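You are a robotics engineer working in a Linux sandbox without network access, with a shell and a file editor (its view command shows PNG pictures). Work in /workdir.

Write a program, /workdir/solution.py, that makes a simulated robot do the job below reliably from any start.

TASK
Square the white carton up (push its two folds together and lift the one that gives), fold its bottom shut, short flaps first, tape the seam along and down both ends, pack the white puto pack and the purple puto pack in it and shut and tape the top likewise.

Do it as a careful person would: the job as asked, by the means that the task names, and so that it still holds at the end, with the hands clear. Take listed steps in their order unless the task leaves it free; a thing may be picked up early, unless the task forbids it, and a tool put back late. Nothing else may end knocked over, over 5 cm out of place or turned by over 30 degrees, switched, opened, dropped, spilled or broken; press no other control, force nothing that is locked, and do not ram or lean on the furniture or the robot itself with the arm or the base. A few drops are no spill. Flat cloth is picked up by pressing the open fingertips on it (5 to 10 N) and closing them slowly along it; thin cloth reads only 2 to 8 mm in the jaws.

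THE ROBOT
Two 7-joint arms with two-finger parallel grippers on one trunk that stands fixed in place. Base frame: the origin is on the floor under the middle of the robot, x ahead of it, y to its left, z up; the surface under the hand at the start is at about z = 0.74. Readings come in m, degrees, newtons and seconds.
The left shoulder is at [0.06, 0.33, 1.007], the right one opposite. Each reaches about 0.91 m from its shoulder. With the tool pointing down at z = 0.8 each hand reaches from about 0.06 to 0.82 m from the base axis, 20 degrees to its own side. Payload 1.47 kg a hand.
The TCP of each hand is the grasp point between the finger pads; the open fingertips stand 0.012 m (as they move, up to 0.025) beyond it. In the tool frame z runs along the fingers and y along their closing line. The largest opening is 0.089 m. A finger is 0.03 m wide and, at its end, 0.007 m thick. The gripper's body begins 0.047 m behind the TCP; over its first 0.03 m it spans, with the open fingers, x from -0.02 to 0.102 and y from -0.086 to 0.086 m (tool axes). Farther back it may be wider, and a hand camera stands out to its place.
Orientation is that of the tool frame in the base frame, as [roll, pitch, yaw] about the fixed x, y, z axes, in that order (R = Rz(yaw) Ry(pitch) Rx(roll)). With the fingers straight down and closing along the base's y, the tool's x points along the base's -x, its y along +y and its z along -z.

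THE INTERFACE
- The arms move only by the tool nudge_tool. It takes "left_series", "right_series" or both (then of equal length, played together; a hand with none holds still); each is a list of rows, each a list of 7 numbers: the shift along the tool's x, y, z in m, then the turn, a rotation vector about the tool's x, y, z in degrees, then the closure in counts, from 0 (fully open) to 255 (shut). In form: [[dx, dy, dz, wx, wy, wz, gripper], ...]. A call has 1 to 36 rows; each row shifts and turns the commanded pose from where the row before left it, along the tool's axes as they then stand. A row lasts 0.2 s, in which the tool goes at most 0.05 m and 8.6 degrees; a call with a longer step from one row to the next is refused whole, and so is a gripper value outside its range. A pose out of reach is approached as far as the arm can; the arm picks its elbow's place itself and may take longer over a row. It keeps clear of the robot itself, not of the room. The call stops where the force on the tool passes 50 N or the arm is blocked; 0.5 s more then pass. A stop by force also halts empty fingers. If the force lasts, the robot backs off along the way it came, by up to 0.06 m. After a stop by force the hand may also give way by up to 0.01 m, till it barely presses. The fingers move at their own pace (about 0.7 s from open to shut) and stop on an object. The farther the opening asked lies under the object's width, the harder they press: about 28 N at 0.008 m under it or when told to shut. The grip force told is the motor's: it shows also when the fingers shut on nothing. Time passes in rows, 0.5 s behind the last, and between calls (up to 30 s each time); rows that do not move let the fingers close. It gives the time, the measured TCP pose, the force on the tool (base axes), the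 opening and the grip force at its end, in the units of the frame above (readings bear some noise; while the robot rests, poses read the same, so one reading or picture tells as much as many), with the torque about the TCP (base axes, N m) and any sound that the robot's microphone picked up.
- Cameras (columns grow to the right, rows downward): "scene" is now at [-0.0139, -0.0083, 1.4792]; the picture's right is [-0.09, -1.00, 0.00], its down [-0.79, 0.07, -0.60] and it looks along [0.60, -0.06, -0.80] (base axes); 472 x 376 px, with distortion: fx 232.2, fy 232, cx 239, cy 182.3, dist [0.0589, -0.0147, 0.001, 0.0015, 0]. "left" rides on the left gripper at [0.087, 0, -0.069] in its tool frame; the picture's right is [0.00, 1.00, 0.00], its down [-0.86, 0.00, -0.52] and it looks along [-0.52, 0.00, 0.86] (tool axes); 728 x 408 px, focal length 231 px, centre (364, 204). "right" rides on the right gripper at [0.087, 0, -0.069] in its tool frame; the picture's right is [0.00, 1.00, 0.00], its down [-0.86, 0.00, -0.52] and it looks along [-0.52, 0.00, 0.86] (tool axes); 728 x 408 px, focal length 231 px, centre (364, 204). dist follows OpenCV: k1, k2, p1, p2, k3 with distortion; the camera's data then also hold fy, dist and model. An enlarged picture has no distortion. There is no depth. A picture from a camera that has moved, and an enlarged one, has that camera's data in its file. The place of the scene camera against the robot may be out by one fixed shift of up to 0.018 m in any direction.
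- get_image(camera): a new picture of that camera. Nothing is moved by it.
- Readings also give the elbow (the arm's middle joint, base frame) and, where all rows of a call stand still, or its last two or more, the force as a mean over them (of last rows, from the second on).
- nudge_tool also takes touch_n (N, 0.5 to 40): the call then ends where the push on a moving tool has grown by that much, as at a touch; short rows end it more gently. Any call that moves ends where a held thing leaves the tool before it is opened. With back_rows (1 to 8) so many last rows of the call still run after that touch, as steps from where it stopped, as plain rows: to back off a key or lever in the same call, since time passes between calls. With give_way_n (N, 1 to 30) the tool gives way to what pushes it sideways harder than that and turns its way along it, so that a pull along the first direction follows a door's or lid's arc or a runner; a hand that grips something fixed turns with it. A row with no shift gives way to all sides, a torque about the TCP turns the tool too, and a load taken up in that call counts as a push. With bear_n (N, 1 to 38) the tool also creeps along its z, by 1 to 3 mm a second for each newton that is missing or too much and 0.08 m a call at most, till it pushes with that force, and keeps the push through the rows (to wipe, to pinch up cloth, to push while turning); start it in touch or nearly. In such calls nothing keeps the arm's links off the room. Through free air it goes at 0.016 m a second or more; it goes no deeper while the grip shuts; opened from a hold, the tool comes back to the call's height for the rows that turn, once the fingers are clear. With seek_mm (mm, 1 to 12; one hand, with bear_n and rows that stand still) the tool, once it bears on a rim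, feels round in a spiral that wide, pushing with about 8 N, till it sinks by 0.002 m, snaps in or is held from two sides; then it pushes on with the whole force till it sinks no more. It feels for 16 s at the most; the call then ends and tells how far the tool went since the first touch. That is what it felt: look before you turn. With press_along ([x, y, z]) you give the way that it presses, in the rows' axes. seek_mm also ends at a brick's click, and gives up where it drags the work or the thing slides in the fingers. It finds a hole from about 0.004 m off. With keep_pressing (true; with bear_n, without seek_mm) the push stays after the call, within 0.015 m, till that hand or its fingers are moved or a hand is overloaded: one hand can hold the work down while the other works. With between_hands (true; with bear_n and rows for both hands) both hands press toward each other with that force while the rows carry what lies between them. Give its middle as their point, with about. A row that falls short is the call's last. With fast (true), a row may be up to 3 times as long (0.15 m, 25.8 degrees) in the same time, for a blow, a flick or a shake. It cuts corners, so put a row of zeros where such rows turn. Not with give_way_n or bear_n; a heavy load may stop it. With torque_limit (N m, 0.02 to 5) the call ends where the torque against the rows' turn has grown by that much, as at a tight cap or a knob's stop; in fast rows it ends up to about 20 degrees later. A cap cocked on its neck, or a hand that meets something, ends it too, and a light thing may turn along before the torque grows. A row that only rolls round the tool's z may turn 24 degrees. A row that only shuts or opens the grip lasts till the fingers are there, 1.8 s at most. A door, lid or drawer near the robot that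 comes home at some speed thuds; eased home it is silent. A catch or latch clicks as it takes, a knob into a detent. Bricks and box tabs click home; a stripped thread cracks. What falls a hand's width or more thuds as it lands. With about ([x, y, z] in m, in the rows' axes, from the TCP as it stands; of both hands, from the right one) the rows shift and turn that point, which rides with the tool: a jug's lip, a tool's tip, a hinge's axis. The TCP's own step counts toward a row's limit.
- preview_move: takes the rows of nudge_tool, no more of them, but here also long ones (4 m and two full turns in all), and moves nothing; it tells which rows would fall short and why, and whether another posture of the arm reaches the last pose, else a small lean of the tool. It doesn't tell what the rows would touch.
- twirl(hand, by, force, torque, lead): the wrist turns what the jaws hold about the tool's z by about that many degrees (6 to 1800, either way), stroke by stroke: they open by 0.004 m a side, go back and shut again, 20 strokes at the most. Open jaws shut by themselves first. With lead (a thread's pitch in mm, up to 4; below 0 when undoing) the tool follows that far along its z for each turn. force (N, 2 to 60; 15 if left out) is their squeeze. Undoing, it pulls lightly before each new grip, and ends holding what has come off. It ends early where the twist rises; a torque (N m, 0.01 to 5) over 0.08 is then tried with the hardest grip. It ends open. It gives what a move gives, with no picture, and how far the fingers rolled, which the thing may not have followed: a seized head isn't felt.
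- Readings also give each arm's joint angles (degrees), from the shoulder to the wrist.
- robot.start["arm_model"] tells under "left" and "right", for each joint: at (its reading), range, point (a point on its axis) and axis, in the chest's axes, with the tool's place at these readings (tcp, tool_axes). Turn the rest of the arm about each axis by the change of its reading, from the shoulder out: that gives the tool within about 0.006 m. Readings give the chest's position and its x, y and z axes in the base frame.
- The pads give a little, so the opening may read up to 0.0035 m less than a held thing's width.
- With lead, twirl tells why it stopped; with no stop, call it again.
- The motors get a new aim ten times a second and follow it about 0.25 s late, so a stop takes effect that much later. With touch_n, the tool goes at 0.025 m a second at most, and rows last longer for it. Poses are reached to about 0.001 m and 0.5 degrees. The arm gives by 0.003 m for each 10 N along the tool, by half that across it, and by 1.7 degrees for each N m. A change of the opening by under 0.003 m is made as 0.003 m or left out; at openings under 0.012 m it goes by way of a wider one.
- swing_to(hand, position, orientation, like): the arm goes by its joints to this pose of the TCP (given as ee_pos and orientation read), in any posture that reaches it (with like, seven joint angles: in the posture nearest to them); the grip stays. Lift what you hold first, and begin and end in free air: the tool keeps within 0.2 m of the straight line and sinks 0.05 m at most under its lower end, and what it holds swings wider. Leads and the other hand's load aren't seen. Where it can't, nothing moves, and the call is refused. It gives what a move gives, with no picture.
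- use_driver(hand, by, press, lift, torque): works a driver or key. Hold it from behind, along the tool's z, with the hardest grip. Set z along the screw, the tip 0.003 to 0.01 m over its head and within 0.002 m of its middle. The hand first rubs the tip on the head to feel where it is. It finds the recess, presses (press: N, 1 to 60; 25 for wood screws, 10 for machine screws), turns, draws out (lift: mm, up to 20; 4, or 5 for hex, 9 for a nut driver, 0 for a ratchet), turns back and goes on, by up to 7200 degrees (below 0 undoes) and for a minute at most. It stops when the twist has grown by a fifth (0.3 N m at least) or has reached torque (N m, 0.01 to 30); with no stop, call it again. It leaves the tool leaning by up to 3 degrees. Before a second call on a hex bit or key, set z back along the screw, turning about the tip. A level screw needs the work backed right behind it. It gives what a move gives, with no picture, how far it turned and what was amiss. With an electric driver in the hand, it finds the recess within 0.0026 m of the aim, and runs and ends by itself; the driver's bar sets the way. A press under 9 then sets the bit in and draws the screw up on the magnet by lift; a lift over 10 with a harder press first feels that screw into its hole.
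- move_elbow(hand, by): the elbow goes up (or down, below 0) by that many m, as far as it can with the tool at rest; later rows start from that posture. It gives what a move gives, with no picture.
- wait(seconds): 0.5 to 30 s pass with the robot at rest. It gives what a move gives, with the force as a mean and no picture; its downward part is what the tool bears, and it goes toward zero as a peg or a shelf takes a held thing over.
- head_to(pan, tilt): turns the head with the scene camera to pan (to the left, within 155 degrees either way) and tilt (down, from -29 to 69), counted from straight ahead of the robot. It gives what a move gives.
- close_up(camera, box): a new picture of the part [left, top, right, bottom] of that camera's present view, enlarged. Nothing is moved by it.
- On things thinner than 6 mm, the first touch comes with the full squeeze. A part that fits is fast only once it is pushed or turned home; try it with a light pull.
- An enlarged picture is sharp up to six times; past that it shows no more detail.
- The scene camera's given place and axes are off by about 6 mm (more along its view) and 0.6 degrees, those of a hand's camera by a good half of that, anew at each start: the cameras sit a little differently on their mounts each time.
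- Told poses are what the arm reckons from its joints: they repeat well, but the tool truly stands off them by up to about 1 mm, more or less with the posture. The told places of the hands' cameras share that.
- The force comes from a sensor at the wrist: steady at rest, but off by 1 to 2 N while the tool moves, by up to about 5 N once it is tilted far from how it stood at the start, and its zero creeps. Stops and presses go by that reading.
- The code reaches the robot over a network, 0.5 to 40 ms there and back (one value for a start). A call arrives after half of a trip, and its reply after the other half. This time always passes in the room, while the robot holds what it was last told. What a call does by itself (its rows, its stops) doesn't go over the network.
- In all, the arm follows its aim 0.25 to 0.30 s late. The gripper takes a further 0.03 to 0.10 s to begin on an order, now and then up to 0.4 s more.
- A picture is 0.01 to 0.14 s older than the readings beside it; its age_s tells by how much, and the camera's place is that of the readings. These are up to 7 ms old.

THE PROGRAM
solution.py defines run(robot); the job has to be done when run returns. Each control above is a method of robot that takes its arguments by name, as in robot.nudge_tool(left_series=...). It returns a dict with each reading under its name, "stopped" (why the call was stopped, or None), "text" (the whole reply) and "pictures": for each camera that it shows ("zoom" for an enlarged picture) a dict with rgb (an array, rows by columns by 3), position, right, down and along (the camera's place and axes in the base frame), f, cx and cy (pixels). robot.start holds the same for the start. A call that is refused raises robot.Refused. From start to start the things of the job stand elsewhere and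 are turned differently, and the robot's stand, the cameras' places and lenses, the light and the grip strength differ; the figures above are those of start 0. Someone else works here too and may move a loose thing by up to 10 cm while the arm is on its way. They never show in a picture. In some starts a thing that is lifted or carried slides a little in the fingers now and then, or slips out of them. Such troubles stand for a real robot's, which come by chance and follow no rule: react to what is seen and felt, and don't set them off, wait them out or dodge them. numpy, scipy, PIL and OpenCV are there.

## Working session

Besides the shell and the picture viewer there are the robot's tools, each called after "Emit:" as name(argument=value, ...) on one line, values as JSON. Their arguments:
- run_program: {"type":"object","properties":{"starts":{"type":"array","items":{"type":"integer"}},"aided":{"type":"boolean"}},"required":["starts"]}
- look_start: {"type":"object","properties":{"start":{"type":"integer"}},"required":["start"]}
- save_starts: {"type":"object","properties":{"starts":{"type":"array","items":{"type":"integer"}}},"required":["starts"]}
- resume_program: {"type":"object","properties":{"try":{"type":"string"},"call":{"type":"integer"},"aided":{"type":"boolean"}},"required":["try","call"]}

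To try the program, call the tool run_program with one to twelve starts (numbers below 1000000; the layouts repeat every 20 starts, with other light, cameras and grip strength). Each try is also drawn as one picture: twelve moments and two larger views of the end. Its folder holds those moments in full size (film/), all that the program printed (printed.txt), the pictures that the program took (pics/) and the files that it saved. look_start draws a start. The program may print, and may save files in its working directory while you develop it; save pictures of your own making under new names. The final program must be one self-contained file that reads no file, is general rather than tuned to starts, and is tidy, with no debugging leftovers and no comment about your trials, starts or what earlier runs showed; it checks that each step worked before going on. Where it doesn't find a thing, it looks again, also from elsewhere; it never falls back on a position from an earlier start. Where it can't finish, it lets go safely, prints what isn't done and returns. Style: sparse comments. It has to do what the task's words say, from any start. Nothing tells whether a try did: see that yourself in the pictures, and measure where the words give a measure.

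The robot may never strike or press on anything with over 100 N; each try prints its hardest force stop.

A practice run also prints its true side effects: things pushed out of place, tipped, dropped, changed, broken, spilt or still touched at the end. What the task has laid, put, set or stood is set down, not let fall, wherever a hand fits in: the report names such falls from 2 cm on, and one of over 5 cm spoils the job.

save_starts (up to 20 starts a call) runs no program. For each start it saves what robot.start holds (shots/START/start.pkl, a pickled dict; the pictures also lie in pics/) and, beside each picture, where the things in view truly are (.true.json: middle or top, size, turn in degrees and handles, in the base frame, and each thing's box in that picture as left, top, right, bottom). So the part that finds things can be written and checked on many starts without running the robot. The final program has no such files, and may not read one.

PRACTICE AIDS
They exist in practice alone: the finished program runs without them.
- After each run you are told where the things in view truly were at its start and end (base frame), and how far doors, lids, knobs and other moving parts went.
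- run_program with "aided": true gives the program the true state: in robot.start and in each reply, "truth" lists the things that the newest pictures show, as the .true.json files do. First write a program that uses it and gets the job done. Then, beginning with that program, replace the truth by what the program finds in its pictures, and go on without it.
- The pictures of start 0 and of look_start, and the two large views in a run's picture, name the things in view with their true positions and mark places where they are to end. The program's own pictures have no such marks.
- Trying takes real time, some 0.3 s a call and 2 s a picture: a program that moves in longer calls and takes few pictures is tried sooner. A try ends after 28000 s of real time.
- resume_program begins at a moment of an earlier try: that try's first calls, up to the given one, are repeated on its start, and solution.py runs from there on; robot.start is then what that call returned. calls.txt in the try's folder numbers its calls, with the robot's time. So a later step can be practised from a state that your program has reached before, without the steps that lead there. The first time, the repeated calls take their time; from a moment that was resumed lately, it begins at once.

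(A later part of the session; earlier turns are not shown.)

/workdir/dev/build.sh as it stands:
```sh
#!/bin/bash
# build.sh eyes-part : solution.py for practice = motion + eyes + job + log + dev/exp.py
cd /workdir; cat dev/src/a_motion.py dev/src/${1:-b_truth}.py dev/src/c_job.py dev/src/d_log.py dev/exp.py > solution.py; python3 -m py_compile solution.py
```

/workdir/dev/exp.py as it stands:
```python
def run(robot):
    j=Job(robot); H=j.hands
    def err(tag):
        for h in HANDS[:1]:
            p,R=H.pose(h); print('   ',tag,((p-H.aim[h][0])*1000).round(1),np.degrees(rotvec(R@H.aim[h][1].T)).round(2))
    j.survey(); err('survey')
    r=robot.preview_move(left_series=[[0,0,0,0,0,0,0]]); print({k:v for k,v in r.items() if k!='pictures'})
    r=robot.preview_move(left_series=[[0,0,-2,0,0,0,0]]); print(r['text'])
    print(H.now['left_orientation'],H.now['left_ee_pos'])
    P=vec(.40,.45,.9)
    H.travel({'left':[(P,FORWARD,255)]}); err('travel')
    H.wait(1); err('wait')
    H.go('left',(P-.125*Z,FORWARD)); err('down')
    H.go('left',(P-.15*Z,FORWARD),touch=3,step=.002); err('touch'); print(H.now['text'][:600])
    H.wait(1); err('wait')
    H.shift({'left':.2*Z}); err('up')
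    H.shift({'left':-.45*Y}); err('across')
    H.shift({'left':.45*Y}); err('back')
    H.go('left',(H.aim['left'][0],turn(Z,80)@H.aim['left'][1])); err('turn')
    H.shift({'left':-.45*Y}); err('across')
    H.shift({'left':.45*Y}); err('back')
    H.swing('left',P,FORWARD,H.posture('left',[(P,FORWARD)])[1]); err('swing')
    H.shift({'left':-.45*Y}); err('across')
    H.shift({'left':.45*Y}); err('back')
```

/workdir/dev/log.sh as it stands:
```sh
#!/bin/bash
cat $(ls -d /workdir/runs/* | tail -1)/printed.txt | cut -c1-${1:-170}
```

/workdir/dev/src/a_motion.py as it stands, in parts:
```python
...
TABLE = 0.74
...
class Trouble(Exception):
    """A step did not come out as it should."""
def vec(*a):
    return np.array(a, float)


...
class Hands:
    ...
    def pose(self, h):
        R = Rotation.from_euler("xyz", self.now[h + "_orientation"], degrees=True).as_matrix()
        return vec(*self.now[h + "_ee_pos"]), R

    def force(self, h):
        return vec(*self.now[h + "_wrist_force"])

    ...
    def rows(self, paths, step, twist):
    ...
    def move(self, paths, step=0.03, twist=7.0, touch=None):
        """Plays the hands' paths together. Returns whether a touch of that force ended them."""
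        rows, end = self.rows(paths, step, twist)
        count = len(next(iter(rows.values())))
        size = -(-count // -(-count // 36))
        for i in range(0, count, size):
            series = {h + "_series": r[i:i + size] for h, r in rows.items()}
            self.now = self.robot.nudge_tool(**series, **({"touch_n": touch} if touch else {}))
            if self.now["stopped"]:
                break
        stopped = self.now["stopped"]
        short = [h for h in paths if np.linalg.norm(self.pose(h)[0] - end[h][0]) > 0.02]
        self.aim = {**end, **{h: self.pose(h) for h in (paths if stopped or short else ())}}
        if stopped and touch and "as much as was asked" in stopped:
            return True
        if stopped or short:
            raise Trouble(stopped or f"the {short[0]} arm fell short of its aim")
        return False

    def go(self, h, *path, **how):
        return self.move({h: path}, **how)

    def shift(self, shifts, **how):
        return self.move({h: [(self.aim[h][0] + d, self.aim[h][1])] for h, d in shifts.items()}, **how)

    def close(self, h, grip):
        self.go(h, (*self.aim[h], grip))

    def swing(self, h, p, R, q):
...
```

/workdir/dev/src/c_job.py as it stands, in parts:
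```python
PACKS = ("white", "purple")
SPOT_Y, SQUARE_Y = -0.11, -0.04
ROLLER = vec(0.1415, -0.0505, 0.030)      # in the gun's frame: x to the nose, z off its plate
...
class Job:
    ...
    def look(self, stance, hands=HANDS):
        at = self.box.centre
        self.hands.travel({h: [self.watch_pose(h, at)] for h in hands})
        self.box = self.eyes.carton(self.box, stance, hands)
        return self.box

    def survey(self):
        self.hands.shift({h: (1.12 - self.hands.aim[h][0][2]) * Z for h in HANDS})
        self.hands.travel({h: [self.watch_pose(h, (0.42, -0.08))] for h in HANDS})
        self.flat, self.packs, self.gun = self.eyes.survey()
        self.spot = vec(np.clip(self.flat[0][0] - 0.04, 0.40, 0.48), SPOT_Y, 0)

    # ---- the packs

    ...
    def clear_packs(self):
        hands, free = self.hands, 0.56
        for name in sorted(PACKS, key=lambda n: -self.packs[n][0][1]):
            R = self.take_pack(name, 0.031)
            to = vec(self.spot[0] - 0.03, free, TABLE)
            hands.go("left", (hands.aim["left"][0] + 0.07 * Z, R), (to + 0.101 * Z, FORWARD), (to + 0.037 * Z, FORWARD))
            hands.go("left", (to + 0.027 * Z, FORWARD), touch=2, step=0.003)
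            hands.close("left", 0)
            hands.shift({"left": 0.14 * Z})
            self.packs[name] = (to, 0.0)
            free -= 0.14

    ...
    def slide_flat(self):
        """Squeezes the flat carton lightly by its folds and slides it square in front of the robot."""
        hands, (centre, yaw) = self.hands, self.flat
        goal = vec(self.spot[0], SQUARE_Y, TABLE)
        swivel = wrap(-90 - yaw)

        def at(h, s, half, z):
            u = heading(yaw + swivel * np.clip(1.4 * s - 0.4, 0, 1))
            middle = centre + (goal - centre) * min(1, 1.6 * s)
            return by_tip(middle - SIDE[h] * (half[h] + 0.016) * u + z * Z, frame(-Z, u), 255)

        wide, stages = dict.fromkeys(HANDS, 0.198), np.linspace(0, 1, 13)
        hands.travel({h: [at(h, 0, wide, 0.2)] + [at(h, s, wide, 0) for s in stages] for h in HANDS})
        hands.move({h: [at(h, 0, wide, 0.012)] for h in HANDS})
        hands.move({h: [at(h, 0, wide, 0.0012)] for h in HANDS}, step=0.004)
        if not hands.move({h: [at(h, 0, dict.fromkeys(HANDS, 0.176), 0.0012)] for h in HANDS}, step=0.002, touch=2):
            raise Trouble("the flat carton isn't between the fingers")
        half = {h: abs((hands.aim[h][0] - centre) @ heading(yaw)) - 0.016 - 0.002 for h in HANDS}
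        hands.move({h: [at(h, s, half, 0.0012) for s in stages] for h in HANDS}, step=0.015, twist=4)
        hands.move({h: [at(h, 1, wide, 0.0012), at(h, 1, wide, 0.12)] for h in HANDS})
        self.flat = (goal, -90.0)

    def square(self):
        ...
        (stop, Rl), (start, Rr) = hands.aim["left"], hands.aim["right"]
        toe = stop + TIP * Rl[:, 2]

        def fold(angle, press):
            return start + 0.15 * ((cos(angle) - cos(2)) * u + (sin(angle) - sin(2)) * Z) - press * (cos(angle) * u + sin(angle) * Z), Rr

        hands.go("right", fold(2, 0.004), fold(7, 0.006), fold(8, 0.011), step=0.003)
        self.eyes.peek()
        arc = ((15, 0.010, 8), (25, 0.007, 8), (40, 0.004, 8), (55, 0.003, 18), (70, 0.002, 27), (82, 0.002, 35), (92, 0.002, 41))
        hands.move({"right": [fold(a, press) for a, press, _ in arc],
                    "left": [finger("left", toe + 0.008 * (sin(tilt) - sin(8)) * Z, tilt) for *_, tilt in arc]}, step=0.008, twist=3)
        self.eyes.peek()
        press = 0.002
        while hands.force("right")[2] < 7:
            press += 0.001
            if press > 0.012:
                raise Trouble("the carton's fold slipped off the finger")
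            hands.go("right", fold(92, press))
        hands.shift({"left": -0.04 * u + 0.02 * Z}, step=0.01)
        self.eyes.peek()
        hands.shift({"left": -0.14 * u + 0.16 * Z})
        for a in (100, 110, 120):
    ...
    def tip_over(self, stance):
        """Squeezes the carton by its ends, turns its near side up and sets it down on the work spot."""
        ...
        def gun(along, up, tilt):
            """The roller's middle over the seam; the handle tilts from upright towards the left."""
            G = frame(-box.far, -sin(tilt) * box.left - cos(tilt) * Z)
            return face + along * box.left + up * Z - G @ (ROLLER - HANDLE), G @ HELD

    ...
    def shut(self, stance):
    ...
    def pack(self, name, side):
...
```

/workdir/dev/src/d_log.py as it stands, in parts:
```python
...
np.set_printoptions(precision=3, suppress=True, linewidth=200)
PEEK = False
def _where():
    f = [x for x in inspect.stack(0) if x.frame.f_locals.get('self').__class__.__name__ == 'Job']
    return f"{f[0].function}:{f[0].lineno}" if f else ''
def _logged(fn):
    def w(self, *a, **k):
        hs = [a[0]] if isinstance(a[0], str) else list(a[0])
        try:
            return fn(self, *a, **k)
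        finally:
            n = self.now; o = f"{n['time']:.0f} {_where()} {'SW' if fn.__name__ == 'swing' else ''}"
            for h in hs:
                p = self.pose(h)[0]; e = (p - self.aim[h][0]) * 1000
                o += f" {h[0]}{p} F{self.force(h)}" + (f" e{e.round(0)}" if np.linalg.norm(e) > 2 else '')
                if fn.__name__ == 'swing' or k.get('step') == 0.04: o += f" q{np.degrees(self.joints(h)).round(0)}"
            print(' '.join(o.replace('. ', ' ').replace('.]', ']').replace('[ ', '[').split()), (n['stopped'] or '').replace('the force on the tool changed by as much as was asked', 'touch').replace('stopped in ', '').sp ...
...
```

Emit:
run_program(starts=[14], aided=true)

```text
start 14: the program crashed; ended at 10 s after 8 calls; force stops 0; side effects: none; picture: runs/039_start14/film.png
truly, at the start (base frame, m): white puto pack middle [0.502, -0.014, 0.762], turned -31.0 degrees; white carton inside top [0.319, -0.3, 0.818], turned -16.0 degrees; purple puto pack middle [0.389, 0.118, 0.762], turned -1.0 degrees; white carton front top flap middle [0.356, -0.173, 0.741], turned to 0.0 degrees (shut 90.0, open 0.0); white carton back top flap middle [0.5, -0.214, 0.75], turned to 0.0 degrees (shut 90.0, open 0.0); white carton left top flap middle [0.322, -0.166, 0.748], turned to 0.0 degrees (shut 90.0, open 0.0); white carton back bottom flap middle [0.451, -0.383, 0.75], turned to 0.0 degrees (shut 90.0, open 0.0); red tape gun middle [0.384, -0.612, 0.769], turned 16.0 degrees; carton leaflet middle [0.761, -0.111, 0.873], turned -102.0 degrees; white carton front bottom flap middle [0.307, -0.341, 0.741], turned to 0.0 degrees (shut 90.0, open 0.0); white carton left bottom flap middle [0.275, -0.328, 0.748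], turned to 0.0 degrees (shut 90.0, open 0.0); white carton back wall middle [0.476, -0.299, 0.75], turned to 178.0 degrees (shut 90.0, open 0.0); white carton left wall middle [0.298, -0.247, 0.748], turned to 2.0 degrees (shut 90.0, open 0.0); steamer cloth middle [0.722, 0.265, 0.767], its own corners [[0.644, 0.318, 0.743], [0.611, 0.214, 0.742], [0.756, 0.194, 0.74], [0.75, 0.403, 0.787]], 25% lying open
truly, at the end (base frame, m): white puto pack middle [0.502, -0.014, 0.762], turned -31.0 degrees; white carton inside top [0.319, -0.3, 0.818], turned -16.0 degrees; purple puto pack middle [0.389, 0.118, 0.762], turned -1.0 degrees; white carton back bottom flap middle [0.451, -0.383, 0.75], turned to 0.0 degrees (shut 90.0, open 0.0); white carton back wall middle [0.476, -0.299, 0.75], turned to 178.0 degrees (shut 90.0, open 0.0); white carton front bottom flap middle [0.307, -0.341, 0.741], turned to 0.0 degrees (shut 90.0, open 0.0); white carton back top flap middle [0.5, -0.214, 0.75], turned to 0.0 degrees (shut 90.0, open 0.0); white carton left bottom flap middle [0.275, -0.328, 0.748], turned to 0.0 degrees (shut 90.0, open 0.0); white carton left wall middle [0.298, -0.247, 0.748], turned to 2.0 degrees (shut 90.0, open 0.0); white carton right top flap middle [0.533, -0.228, 0.744], turned to -0.0 degrees (shut 90.0, open 0.0); white carton front top flap middle [0.356, -0.173, 0.741], turned to 0.0 degrees (shut 90.0, open 0.0); white carton left top flap middle [0.322, -0.166, 0.748], turned to 0.0 degrees (shut 90.0, open 0.0); red tape gun middle [0.384, -0.612, 0.769], turned 16.0 degrees; steamer cloth middle [0.722, 0.265, 0.767], its own corners [[0.644, 0.318, 0.743], [0.611, 0.214, 0.742], [0.756, 0.194, 0.74], [0.75, 0.403, 0.787]], 25%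 lying open
truly, parts that move: white carton front top flap turns from 90 (shut) to 0 (open) degrees: 0 at the start, 0 to 0 on the way, 0 at the end; white carton back top flap turns from 90 (shut) to 0 (open) degrees: 0 at the start, 0 to 0 on the way, 0 at the end; white carton left top flap turns from 90 (shut) to 0 (open) degrees: 0 at the start, 0 to 0 on the way, 0 at the end; white carton back bottom flap turns from 90 (shut) to 0 (open) degrees: 0 at the start, 0 to 0 on the way, 0 at the end; white carton front bottom flap turns from 90 (shut) to 0 (open) degrees: 0 at the start, 0 to 0 on the way, 0 at the end; white carton left bottom flap turns from 90 (shut) to 0 (open) degrees: 0 at the start, 0 to 0 on the way, 0 at the end; white carton back wall turns from 90 (shut) to 0 (open) degrees: 178 at the start, 178 to 178 on the way, 178 at the end; white carton left wall turns from 90 (shut) to 0 (open) degrees: 2 at the start, 2 to 2 on the way, 2 at the end
28, 0.0], 'pivot': [0.318, -0.305, 0.741], 'now': 0.0, 'shut_open': [90.0, 0.0]}, {'name': 'white carton back top flap', 'centre': [0.5, -0.214, 0.75], 'handles': [[0.509, -0.186, 0.75]], 'moves': 'turns', 'axis': [-0.96, 0.28, 0.0], 'pivot': [0.49, -0.251, 0.75], 'now': 0.0, 'shut_open': [90.0, 0.0]}, {'name': 'white carton left bottom flap', 'centre': [0.275, -0.328, 0.748], 'handles': [[0.289, -0.364, 0.748]], 'moves': 'turns', 'axis': [0.96, -0.28, 0.03], 'pivot': [0.285, -0.292, 0.748], 'now': 0.0, 'shut_open': [90.0, 0.0]}, {'name': 'white carton left wall', 'centre': [0.298, -0.247, 0.748], 'moves': 'turns', 'axis': [-0.28, -0.96, 0.0], 'pivot': [0.37, -0.268, 0.749], 'now': 2.0, 'shut_open': [90.0, 0.0]}, {'name': 'white carton right top flap', 'centre': [0.533, -0.228, 0.744], 'handles': [[0.541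, -0.199, 0.744]], 'moves': 'turns', 'axis': [0.96, -0.28, 0.03], 'pivot': [0.523, -0.264, 0.744], 'now': -0.0, 'shut_open': [90.0, 0.0]}, {'name': 'white carton front top flap', 'centre': [0.356, -0.173, 0.741], 'handles': [[0.365, -0.144, 0.741]], 'moves': 'turns', 'axis': [0.96, -0.28, 0.0], 'pivot': [0.346, -0.209, 0.741], 'now': 0.0, 'shut_open': [90.0, 0.0]}, {'name': 'white carton left top flap', 'centre': [0.322, -0.166, 0.748], 'handles': [[0.33, -0.138, 0.748]], 'moves': 'turns', 'axis': [-0.96, 0.28, -0.03], 'pivot': [0.311, -0.203, 0.748], 'now': 0.0, 'shut_open': [90.0, 0.0]}, {'name': 'red tape gun', 'centre': [0.384, -0.612, 0.769], 'size': [0.307, 0.125, 0.058], 'yaw': 16.0, 'tilt': 0, 'foot_top_z': [0.74, 0.798], 'handles': [[0.298, -0.654, 0.769]]}, {'name': 'steamer cloth', 'centre': [0.722, 0.265, 0.767], 'corners': [[0.606, 0.228, 0.742], [0.785, 0.2, 0.745], [0.834, 0.3, 0.778], [0.75, 0.403, 0.787]], 'top_z': 0.821, 'own_corners': [[0.644, 0.318, 0.743], [0.611, 0.214, 0.742], [0.756, 0.194, 0.74], [0.75, 0.403, 0.787]], 'lies_open': 0.25}]}
Traceback (most recent call last):
  File "solution.py", line 664, in run
    r=robot.preview_move(left_series=[[0,0,-2,0,0,0,0]]); print(r['text'])
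Refused: -2 is not a number from -1.5 to 1.5
```

```bash
cd /workdir; dev/log.sh 900 | head -14
```

```text
2 survey:324 l[0.462 -0.008 1.12 ] F[-0.1 0.3 -0.1] r[0.39 -0.455 1.12 ] F[-0.4 -0.2 0 ]  
7 survey:325 SW l[0.42 0.18 1.08] F[0.2 0.1 0.1] q[12 -21 2 121 16 77 101]  
10 survey:325 r[0.42 -0.34 1.08] F[-0.2 0.5 0.3] q[-44 -24 26 120 24 88 67]  
    survey [ 0.2 -0.4  0.4] [-0. -0. -0.]
{'stopped': None, 'text': 'every row is in reach', 'every row is in reach': '', 'truth': [{'name': 'white puto pack', 'centre': [0.502, -0.014, 0.762], 'size': [0.196, 0.056, 0.045], 'yaw': -31.0, 'tilt': 0, 'foot_top_z': [0.74, 0.785]}, {'name': 'white carton inside', 'top': [0.319, -0.3, 0.818], 'size': [0.208, 0.138], 'yaw': -16.0}, {'name': 'purple puto pack', 'centre': [0.389, 0.118, 0.762], 'size': [0.196, 0.056, 0.045], 'yaw': -1.0, 'tilt': 0, 'foot_top_z': [0.74, 0.785]}, {'name': 'white carton back bottom flap', 'centre': [0.451, -0.383, 0.75], 'handles': [[0.477, -0.422, 0.75]], 'moves': 'turns', 'axis': [0.96, -0.28, 0.0], 'pivot': [0.462, -0.347, 0.75], 'now': 0.0, 'shut_open': [90.0, 0.0]}, {'name': 'white carton back wall', 'centre': [0.476, -0.299, 0.75], 'moves': 'turns', 'axis': [-0.28, -0.96, 0.0], 'pivot': [0.581, -0.33, 0.748], 'now': 178.0, 'shut_open': [90.0, 0.0]},
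Traceback (most recent call last):
  File "solution.py", line 664, in run
    r=robot.preview_move(left_series=[[0,0,-2,0,0,0,0]]); print(r['text'])
```

```bash
cd /workdir; python3 - <<'E'
p='dev/src/d_log.py'; s=open(p).read()
s=s.replace("PEEK = False\n","""PEEK = False
import builtins, traceback
_LOG = None
def print(*a, **k):
    global _LOG
    if __name__ == 'solution': return builtins.print(*a, **k)
    _LOG = _LOG or open('log.txt', 'w')
    builtins.print(*a, **k, file=_LOG, flush=True)
def guarded(fn):
    def run(robot):
        try: fn(robot)
        except Exception as e:
            print(traceback.format_exc()); builtins.print('FAILED', repr(e)[:200], [f'{f.name}:{f.lineno}' for f in traceback.extract_tb(e.__traceback__)][-5:])
    return run
""")
open(p,'w').write(s)
p='dev/exp.py'; s=open(p).read()
s=s.replace("def run","@guarded\ndef run").replace("    r=robot.preview_move(left_series=[[0,0,0,0,0,0,0]]); print({k:v for k,v in r.items() if k!='pictures'})\n","").replace("0,0,-2,","0,0,-1,")
open(p,'w').write(s)
E
cat > dev/log.sh <<'E'
#!/bin/bash
# log.sh [width] [k]: log of the k-th newest run
d=$(ls -d /workdir/runs/* | tail -${2:-1} | head -1); cat $(find $d -name log.txt) | cut -c1-${1:-170}
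E
dev/build.sh
```

```text
(no output)
```

Emit:
run_program(starts=[14], aided=true)

```text
start 14: the program ran to its end; ended at 49 s after 21 calls; force stops 0; side effects: none; picture: runs/040_start14/film.png
truly, at the start (base frame, m): white puto pack middle [0.502, -0.014, 0.762], turned -31.0 degrees; white carton inside top [0.319, -0.3, 0.818], turned -16.0 degrees; purple puto pack middle [0.389, 0.118, 0.762], turned -1.0 degrees; white carton front top flap middle [0.356, -0.173, 0.741], turned to 0.0 degrees (shut 90.0, open 0.0); white carton back top flap middle [0.5, -0.214, 0.75], turned to 0.0 degrees (shut 90.0, open 0.0); white carton left top flap middle [0.322, -0.166, 0.748], turned to 0.0 degrees (shut 90.0, open 0.0); white carton back bottom flap middle [0.451, -0.383, 0.75], turned to 0.0 degrees (shut 90.0, open 0.0); red tape gun middle [0.384, -0.612, 0.769], turned 16.0 degrees; carton leaflet middle [0.761, -0.111, 0.873], turned -102.0 degrees; white carton front bottom flap middle [0.307, -0.341, 0.741], turned to 0.0 degrees (shut 90.0, open 0.0); white carton left bottom flap middle [0.275, -0.328, 0.748], turned to 0.0 degrees (shut 90.0, open 0.0); white carton back wall middle [0.476, -0.299, 0.75], turned to 178.0 degrees (shut 90.0, open 0.0); white carton left wall middle [0.298, -0.247, 0.748], turned to 2.0 degrees (shut 90.0, open 0.0); steamer cloth middle [0.722, 0.265, 0.767], its own corners [[0.644, 0.318, 0.743], [0.611, 0.214, 0.742], [0.756, 0.194, 0.74], [0.75, 0.403, 0.787]], 25% lying open
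truly, at the end (base frame, m): white puto pack middle [0.502, -0.014, 0.762], turned -31.0 degrees; white carton inside top [0.319, -0.3, 0.818], turned -16.0 degrees; purple puto pack middle [0.389, 0.118, 0.762], turned -1.0 degrees; white carton back bottom flap middle [0.451, -0.383, 0.75], turned to 0.0 degrees (shut 90.0, open 0.0); white carton back wall middle [0.476, -0.299, 0.75], turned to 178.0 degrees (shut 90.0, open 0.0); white carton front bottom flap middle [0.307, -0.341, 0.741], turned to 0.0 degrees (shut 90.0, open 0.0); white carton back top flap middle [0.5, -0.214, 0.75], turned to 0.0 degrees (shut 90.0, open 0.0); white carton left bottom flap middle [0.275, -0.328, 0.748], turned to 0.0 degrees (shut 90.0, open 0.0); white carton left wall middle [0.298, -0.247, 0.748], turned to 2.0 degrees (shut 90.0, open 0.0); white carton right top flap middle [0.533, -0.228, 0.744], turned to -0.0 degrees (shut 90.0, open 0.0); white carton front top flap middle [0.356, -0.173, 0.741], turned to 0.0 degrees (shut 90.0, open 0.0); white carton left top flap middle [0.322, -0.166, 0.748], turned to 0.0 degrees (shut 90.0, open 0.0); steamer cloth middle [0.722, 0.265, 0.767], its own corners [[0.644, 0.318, 0.743], [0.611, 0.214, 0.742], [0.756, 0.194, 0.74], [0.75, 0.403, 0.787]], 25% lying open; red tape gun middle [0.384, -0.612, 0.769], turned 16.0 degrees
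truly, parts that move: white carton front top flap turns from 90 (shut) to 0 (open) degrees: 0 at the start, 0 to 0 on the way, 0 at the end; white carton back top flap turns from 90 (shut) to 0 (open) degrees: 0 at the start, 0 to 0 on the way, 0 at the end; white carton left top flap turns from 90 (shut) to 0 (open) degrees: 0 at the start, 0 to 0 on the way, 0 at the end; white carton back bottom flap turns from 90 (shut) to 0 (open) degrees: 0 at the start, 0 to 0 on the way, 0 at the end; white carton front bottom flap turns from 90 (shut) to 0 (open) degrees: 0 at the start, 0 to 0 on the way, 0 at the end; white carton left bottom flap turns from 90 (shut) to 0 (open) degrees: 0 at the start, 0 to 0 on the way, 0 at the end; white carton back wall turns from 90 (shut) to 0 (open) degrees: 178 at the start, 178 to 178 on the way, 178 at the end; white carton left wall turns from 90 (shut) to 0 (open) degrees: 2 at the start, 2 to 2 on the way, 2 at the end
```

```bash
cd /workdir; dev/log.sh 400
```

```text
2 survey:324 l[0.462 -0.008 1.12 ] F[-0.1 0.3 -0.1] r[0.39 -0.455 1.12 ] F[-0.4 -0.2 0 ]  
7 survey:325 SW l[0.42 0.179 1.08 ] F[-0.2 0.2 0.1] q[12 -21 1 121 16 77 101]  
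10 survey:325 r[0.419 -0.34 1.08 ] F[-0.3 0 0.7] q[-44 -24 26 120 24 89 67]  
    survey [-0.4 -0.5  0. ] [-0.1   0.1  -0.13]
left hand would fall short: row 1 (row 1: the arm is stretched; short by 0.714 m and 0.0 degrees; no clear posture reaches the last pose from here)
[-179.9, 15.1, 89.9] [0.4196, 0.1795, 1.08]
13 l[0.399 0.45 0.9 ] F[0 0 -0.1] q[10 -18 -29 145 -11 52 -11]  
    travel [-0.6  0.  -0.3] [-0.1 -0.1 -0.2]
    wait [-0.4 -0.1  0. ] [-0.  -0.2 -0.1]
16 l[0.4 0.45 0.775] F[0 0.1 -0.1]  
    down [-0.4  0.1  0. ] [-0.1  0.  -0.1]
19 l[0.4 0.45 0.765] F[-0.2 0.1 0.3] row 8 (left hand): touch 
    touch [0. 0. 0.] [0. 0. 0.]
time: 18.6
left_ee_pos: [0.3995, 0.4503, 0.7646]
left_orientation: [180.0, -0.1, -0.1]
left_wrist_force: [-0.2, 0.1, 0.3]
left_wrist_torque: [-0.01, -0.03, -0.01]
left_finger_gap: 0.0
left_grip_force: 23.1
left_joint angles: [11.8, 5.5, -30.1, 151.8, 7.2, 23.5, -24.8]
left_elbow: [0.1369, 0.3408, 1.2942]
right_ee_pos: [0.4196, -0.3399, 1.0799]
right_orientation: [179.9, 15.2, -90.1]
right_wrist_force: [-0.2, 0.2, 0.7]
right_wrist_torque: [-0.06, -0.04, -0.02]
right_finger_gap: 0.0889
right_grip_force: 0.0
right_joint angles: [-44.1, -24.3, 25.7, 119.5, 24.4, 88.6, 67.3]
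right_elbow: [0.02, -0.
    wait [-0.1 -0.1  0. ] [-0.1 -0.1 -0. ]
22 l[0.399 0.45 0.964] F[-0.3 0.1 0.4]  
    up [-0.6 -0.5 -0.4] [-0.  -0.1 -0. ]
26 l[0.402 -0 0.965] F[0.2 0 0.2] e[3 -1 0]  
    across [ 2.5 -0.6  0.3] [ 0.1 -0.   0. ]
29 l[0.399 0.45 0.965] F[-0.1 0 -0.2]  
    back [-0.1  0.1  0.1] [-0.1  0.  -0. ]
32 l[0.4 0.45 0.964] F[-0.1 0.2 0.1]  
    turn [ 0.6 -0.2 -0.3] [-0.16  0.23  0.1 ]
36 l[0.402 -0 0.965] F[-0.1 0.1 -0.1] e[2 -0 1]  
    across [ 2.1 -0.4  0.8] [0.15 0.28 0.1 ]
39 l[0.4 0.451 0.965] F[-0.3 -0.3 0.1]  
    back [0.6 0.3 0.5] [-0.16  0.23  0.1 ]
42 SW l[0.4 0.45 0.9 ] F[-0.1 0.3 0 ] q[-16 -16 -4 145 -1 51 -18]  
    swing [ 0.2 -0.3 -0.2] [ 0.   0.3 -0.1]
45 l[0.4 -0 0.9] F[-0.2 0.1 -0.3]  
    across [ 0.1 -0.  -0.1] [ 0.2  0.3 -0. ]
49 l[0.4 0.451 0.9 ] F[-0.1 0.4 -0.1]  
    back [-0.5  0.6  0.1] [-0.1  0.2  0. ]
```

```bash
cd /workdir; python3 - <<'E'
p='dev/src/a_motion.py'; s=open(p).read()
s=s.replace('''        rows, end = self.rows(paths, step, twist)
''','''        rows, end = self.rows(paths, step, twist)
        began = {h: (self.aim[h][0], np.linalg.norm(self.force(h))) for h in paths}
''').replace('''            raise Trouble(stopped or f"the {short[0]} arm fell short of its aim")
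        return False
''','''            raise Trouble(stopped or f"the {short[0]} arm fell short of its aim")
        for h, (start, load) in began.items():
            if max(load, np.linalg.norm(self.force(h))) < 3:
                self.trim(h, end[h][0] - start)
        return False

    def trim(self, h, way):
        """Rows are relative, so a miss after a long free move shows how the aim is really turned."""
        (p, R), at = self.aim[h], self.pose(h)[0]
        if np.linalg.norm(way) > 0.06 and np.linalg.norm(at - p) > 0.0012:
            self.aim[h] = at, Rotation.from_rotvec(np.cross(way, at - p) / (way @ way + 0.02)).as_matrix() @ R
''')
open(p,'w').write(s)
p='dev/src/c_job.py'; s=open(p).read()
s=s.replace("SPOT_Y, SQUARE_Y = -0.11, -0.04","SPOT_Y = -0.11")
s=s.replace('''0.40, 0.48), SPOT_Y, 0)
''','''0.40, 0.48), SPOT_Y, 0)
        self.bench = vec(self.spot[0], np.clip(self.gun[0][1] + 0.36, -0.14, -0.04), TABLE)
''').replace("hands, free = self.hands, 0.56","hands, free = self.hands, self.bench[1] + 0.6").replace("goal = vec(self.spot[0], SQUARE_Y, TABLE)","goal = self.bench").replace("0.0012)","0.003)")
s=s.replace("        press = 0.002\n        while","        press = 0.003\n        while").replace("(92, 0.002, 41)","(92, 0.003, 41)")
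open(p,'w').write(s)
E
cat > dev/exp.py <<'E'


@guarded
def run(robot):
    global PEEK
    j=Job(robot); j.survey(); j.clear_packs(); j.slide_flat(); j.square(); j.look('lying'); j.tip_over('inverted'); PEEK=True; j.shut('inverted')
    j.tip_over('lying'); j.look('lying'); j.tip_over('upright'); j.look('upright'); j.pack('white',1); j.look('upright'); j.pack('purple',-1); j.shut('upright')
E
dev/build.sh
```

```text
(no output)
```

Emit:
run_program(starts=[6,14], aided=true)

```text
start 6: the program ran to its end; ended at 511 s after 264 calls; force stops 0; side effects: tape gun is still touched; picture: runs/041_start6/film.png
truly, at the start (base frame, m): white carton middle [0.516, -0.015, 0.741], turned -90.0 degrees; white puto pack middle [0.546, 0.17, 0.762], turned -2.0 degrees; white carton inside top [0.471, -0.015, 0.818], turned -90.0 degrees; purple puto pack middle [0.616, 0.321, 0.762], turned -161.0 degrees; white carton back bottom flap middle [0.428, -0.165, 0.75], turned to 0.0 degrees (shut 90.0, open 0.0); white carton back wall middle [0.516, -0.165, 0.75], turned to 178.0 degrees (shut 90.0, open 0.0); white carton front bottom flap middle [0.428, -0.015, 0.741], turned to 0.0 degrees (shut 90.0, open 0.0); white carton back top flap middle [0.604, -0.165, 0.75], turned to 0.0 degrees (shut 90.0, open 0.0); white carton left bottom flap middle [0.431, 0.02, 0.748], turned to 0.0 degrees (shut 90.0, open 0.0); white carton left wall middle [0.516, 0.02, 0.748], turned to 2.0 degrees (shut 90.0, open 0.0); white carton front top flap middle [0.604, -0.015, 0.741], turned to 0.0 degrees (shut 90.0, open 0.0); white carton left top flap middle [0.601, 0.02, 0.748], turned to 0.0 degrees (shut 90.0, open 0.0); red tape gun middle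 [0.54, -0.416, 0.769], turned 10.0 degrees
truly, at the end (base frame, m): white carton middle [0.555, -0.051, 0.791], turned -87.0 degrees; white puto pack middle [0.519, -0.052, 0.769], turned -87.0 degrees; purple puto pack middle [0.442, -0.059, 0.769], turned 92.0 degrees; white carton front top flap middle [0.526, -0.053, 0.866], turned to 50.2 degrees (shut 90.0, open 0.0); white carton back top flap middle [0.431, -0.056, 0.866], turned to 49.7 degrees (shut 90.0, open 0.0); red tape gun middle [0.478, -0.218, 0.991], turned 96.0 degrees; white carton left top flap middle [0.475, 0.019, 0.84], turned to 87.4 degrees (shut 90.0, open 0.0); white carton right top flap middle [0.482, -0.128, 0.84], turned to 87.4 degrees (shut 90.0, open 0.0); white carton back wall middle [0.402, -0.057, 0.791], turned to 89.6 degrees (shut 90.0, open 0.0); white carton left wall middle [0.473, 0.057, 0.791], turned to 90.4 degrees (shut 90.0, open 0.0); white carton right wall middle [0.483, -0.166, 0.791], turned to 90.4 degrees (shut 90.0, open 0.0); white carton right bottom flap middle [0.482, -0.128, 0.745], turned to 89.7 degrees (shut 90.0, open 0.0); carton leaflet middle [0.885, -0.09, 0.873], turned -90.0 degrees
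truly, parts that move: white carton back bottom flap turns from 90 (shut) to 0 (open) degrees: 0 at the start, 0 to 90.3 on the way, 90 at the end; white carton back wall turns from 90 (shut) to 0 (open) degrees: 178 at the start, 45.2 to 178 on the way, 89.6 at the end; white carton front bottom flap turns from 90 (shut) to 0 (open) degrees: 0 at the start, 0 to 90.3 on the way, 90 at the end; white carton back top flap turns from 90 (shut) to 0 (open) degrees: 0 at the start, -5 to 86.6 on the way, 49.7 at the end; white carton left bottom flap turns from 90 (shut) to 0 (open) degrees: 0 at the start, 0 to 116.8 on the way, 89.7 at the end; white carton left wall turns from 90 (shut) to 0 (open) degrees: 2 at the start, 2 to 134.8 on the way, 90.4 at the end; white carton front top flap turns from 90 (shut) to 0 (open) degrees: 0 at the start, -1.8 to 86.8 on the way, 50.2 at the end; white carton left top flap turns from 90 (shut) to 0 (open) degrees: 0 at the start, 0 to 114.4 on the way, 87.4 at the end
FAILED Trouble('stopped in row 3 (left hand): the held thing left the tool; the commanded pose is now the measured one') ['shut:618', 'tape:590', 'shift:199', 'w:661', 'move:183']

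start 14: the program ran to its end; ended at 46 s after 27 calls; force stops 0; side effects: none; picture: runs/041_start14/film.png
truly, at the start (base frame, m): white puto pack middle [0.502, -0.014, 0.762], turned -31.0 degrees; white carton inside top [0.319, -0.3, 0.818], turned -16.0 degrees; purple puto pack middle [0.389, 0.118, 0.762], turned -1.0 degrees; white carton front top flap middle [0.356, -0.173, 0.741], turned to 0.0 degrees (shut 90.0, open 0.0); white carton back top flap middle [0.5, -0.214, 0.75], turned to 0.0 degrees (shut 90.0, open 0.0); white carton left top flap middle [0.322, -0.166, 0.748], turned to 0.0 degrees (shut 90.0, open 0.0); white carton back bottom flap middle [0.451, -0.383, 0.75], turned to 0.0 degrees (shut 90.0, open 0.0); red tape gun middle [0.384, -0.612, 0.769], turned 16.0 degrees; carton leaflet middle [0.761, -0.111, 0.873], turned -102.0 degrees; white carton front bottom flap middle [0.307, -0.341, 0.741], turned to 0.0 degrees (shut 90.0, open 0.0); white carton left bottom flap middle [0.275, -0.328, 0.748], turned to 0.0 degrees (shut 90.0, open 0.0); white carton back wall middle [0.476, -0.299, 0.75], turned to 178.0 degrees (shut 90.0, open 0.0); white carton left wall middle [0.298, -0.247, 0.748], turned to 2.0 degrees (shut 90.0, open 0.0); steamer cloth middle [0.722, 0.265, 0.767], its own corners [[0.644, 0.318, 0.743], [0.611, 0.214, 0.742], [0.756, 0.194, 0.74], [0.75, 0.403, 0.787]], 25% lying open
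truly, at the end (base frame, m): white puto pack middle [0.37, 0.32, 0.762], turned 0.0 degrees; white carton inside top [0.319, -0.3, 0.818], turned -16.0 degrees; purple puto pack middle [0.371, 0.461, 0.762], turned 0.0 degrees; white carton right wall middle [0.51, -0.309, 0.744], turned to 2.0 degrees (shut 90.0, open 0.0); white carton left wall middle [0.298, -0.247, 0.748], turned to 2.0 degrees (shut 90.0, open 0.0); white carton back wall middle [0.476, -0.299, 0.75], turned to 178.0 degrees (shut 90.0, open 0.0); white carton right bottom flap middle [0.486, -0.39, 0.744], turned to -0.0 degrees (shut 90.0, open 0.0); white carton right top flap middle [0.533, -0.228, 0.744], turned to -0.0 degrees (shut 90.0, open 0.0); white carton left top flap middle [0.322, -0.166, 0.748], turned to 0.0 degrees (shut 90.0, open 0.0); white carton back bottom flap middle [0.451, -0.383, 0.75], turned to 0.0 degrees (shut 90.0, open 0.0); white carton back top flap middle [0.5, -0.214, 0.75], turned to 0.0 degrees (shut 90.0, open 0.0); white carton left bottom flap middle [0.275, -0.328, 0.748], turned to 0.0 degrees (shut 90.0, open 0.0); white carton front top flap middle [0.356, -0.173, 0.741], turned to 0.0 degrees (shut 90.0, open 0.0); white carton front bottom flap middle [0.307, -0.341, 0.741], turned to 0.0 degrees (shut 90.0, open 0.0); carton leaflet middle [0.761, -0.111, 0.873], turned -102.0 degrees; red tape gun middle [0.384, -0.612, 0.769], turned 16.0 degrees
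truly, parts that move: white carton front top flap turns from 90 (shut) to 0 (open) degrees: 0 at the start, 0 to 0 on the way, 0 at the end; white carton back top flap turns from 90 (shut) to 0 (open) degrees: 0 at the start, 0 to 0 on the way, 0 at the end; white carton left top flap turns from 90 (shut) to 0 (open) degrees: 0 at the start, 0 to 0 on the way, 0 at the end; white carton back bottom flap turns from 90 (shut) to 0 (open) degrees: 0 at the start, 0 to 0 on the way, 0 at the end; white carton front bottom flap turns from 90 (shut) to 0 (open) degrees: 0 at the start, 0 to 0 on the way, 0 at the end; white carton left bottom flap turns from 90 (shut) to 0 (open) degrees: 0 at the start, 0 to 0 on the way, 0 at the end; white carton back wall turns from 90 (shut) to 0 (open) degrees: 178 at the start, 178 to 178 on the way, 178 at the end; white carton left wall turns from 90 (shut) to 0 (open) degrees: 2 at the start, 2 to 2 on the way, 2 at the end
FAILED Trouble('the left arm fell short of its aim') ['run:650', 'run:684', 'slide_flat:386', 'w:661', 'move:183']
```

```bash
cd /workdir; dev/log.sh 200 2 | sed -n '/fold_short/,$p' | sed 's/ q\[[^]]*\]//g' | cut -c1-150 | head -215; dev/log.sh 200 1 | tail -22 | head -6
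```

```text
Traceback (most recent call last):
  File "solution.py", line 650, in run
    try: fn(robot)
         ~~^^^^^^^
  File "solution.py", line 685, in run
    j.tip_over('lying'); j.look('lying'); j.tip_over('upright'); j.look('upright'); j.pack('white',1); j.look('upright'); j.pack('purple',-1); j.shut('upright')
```

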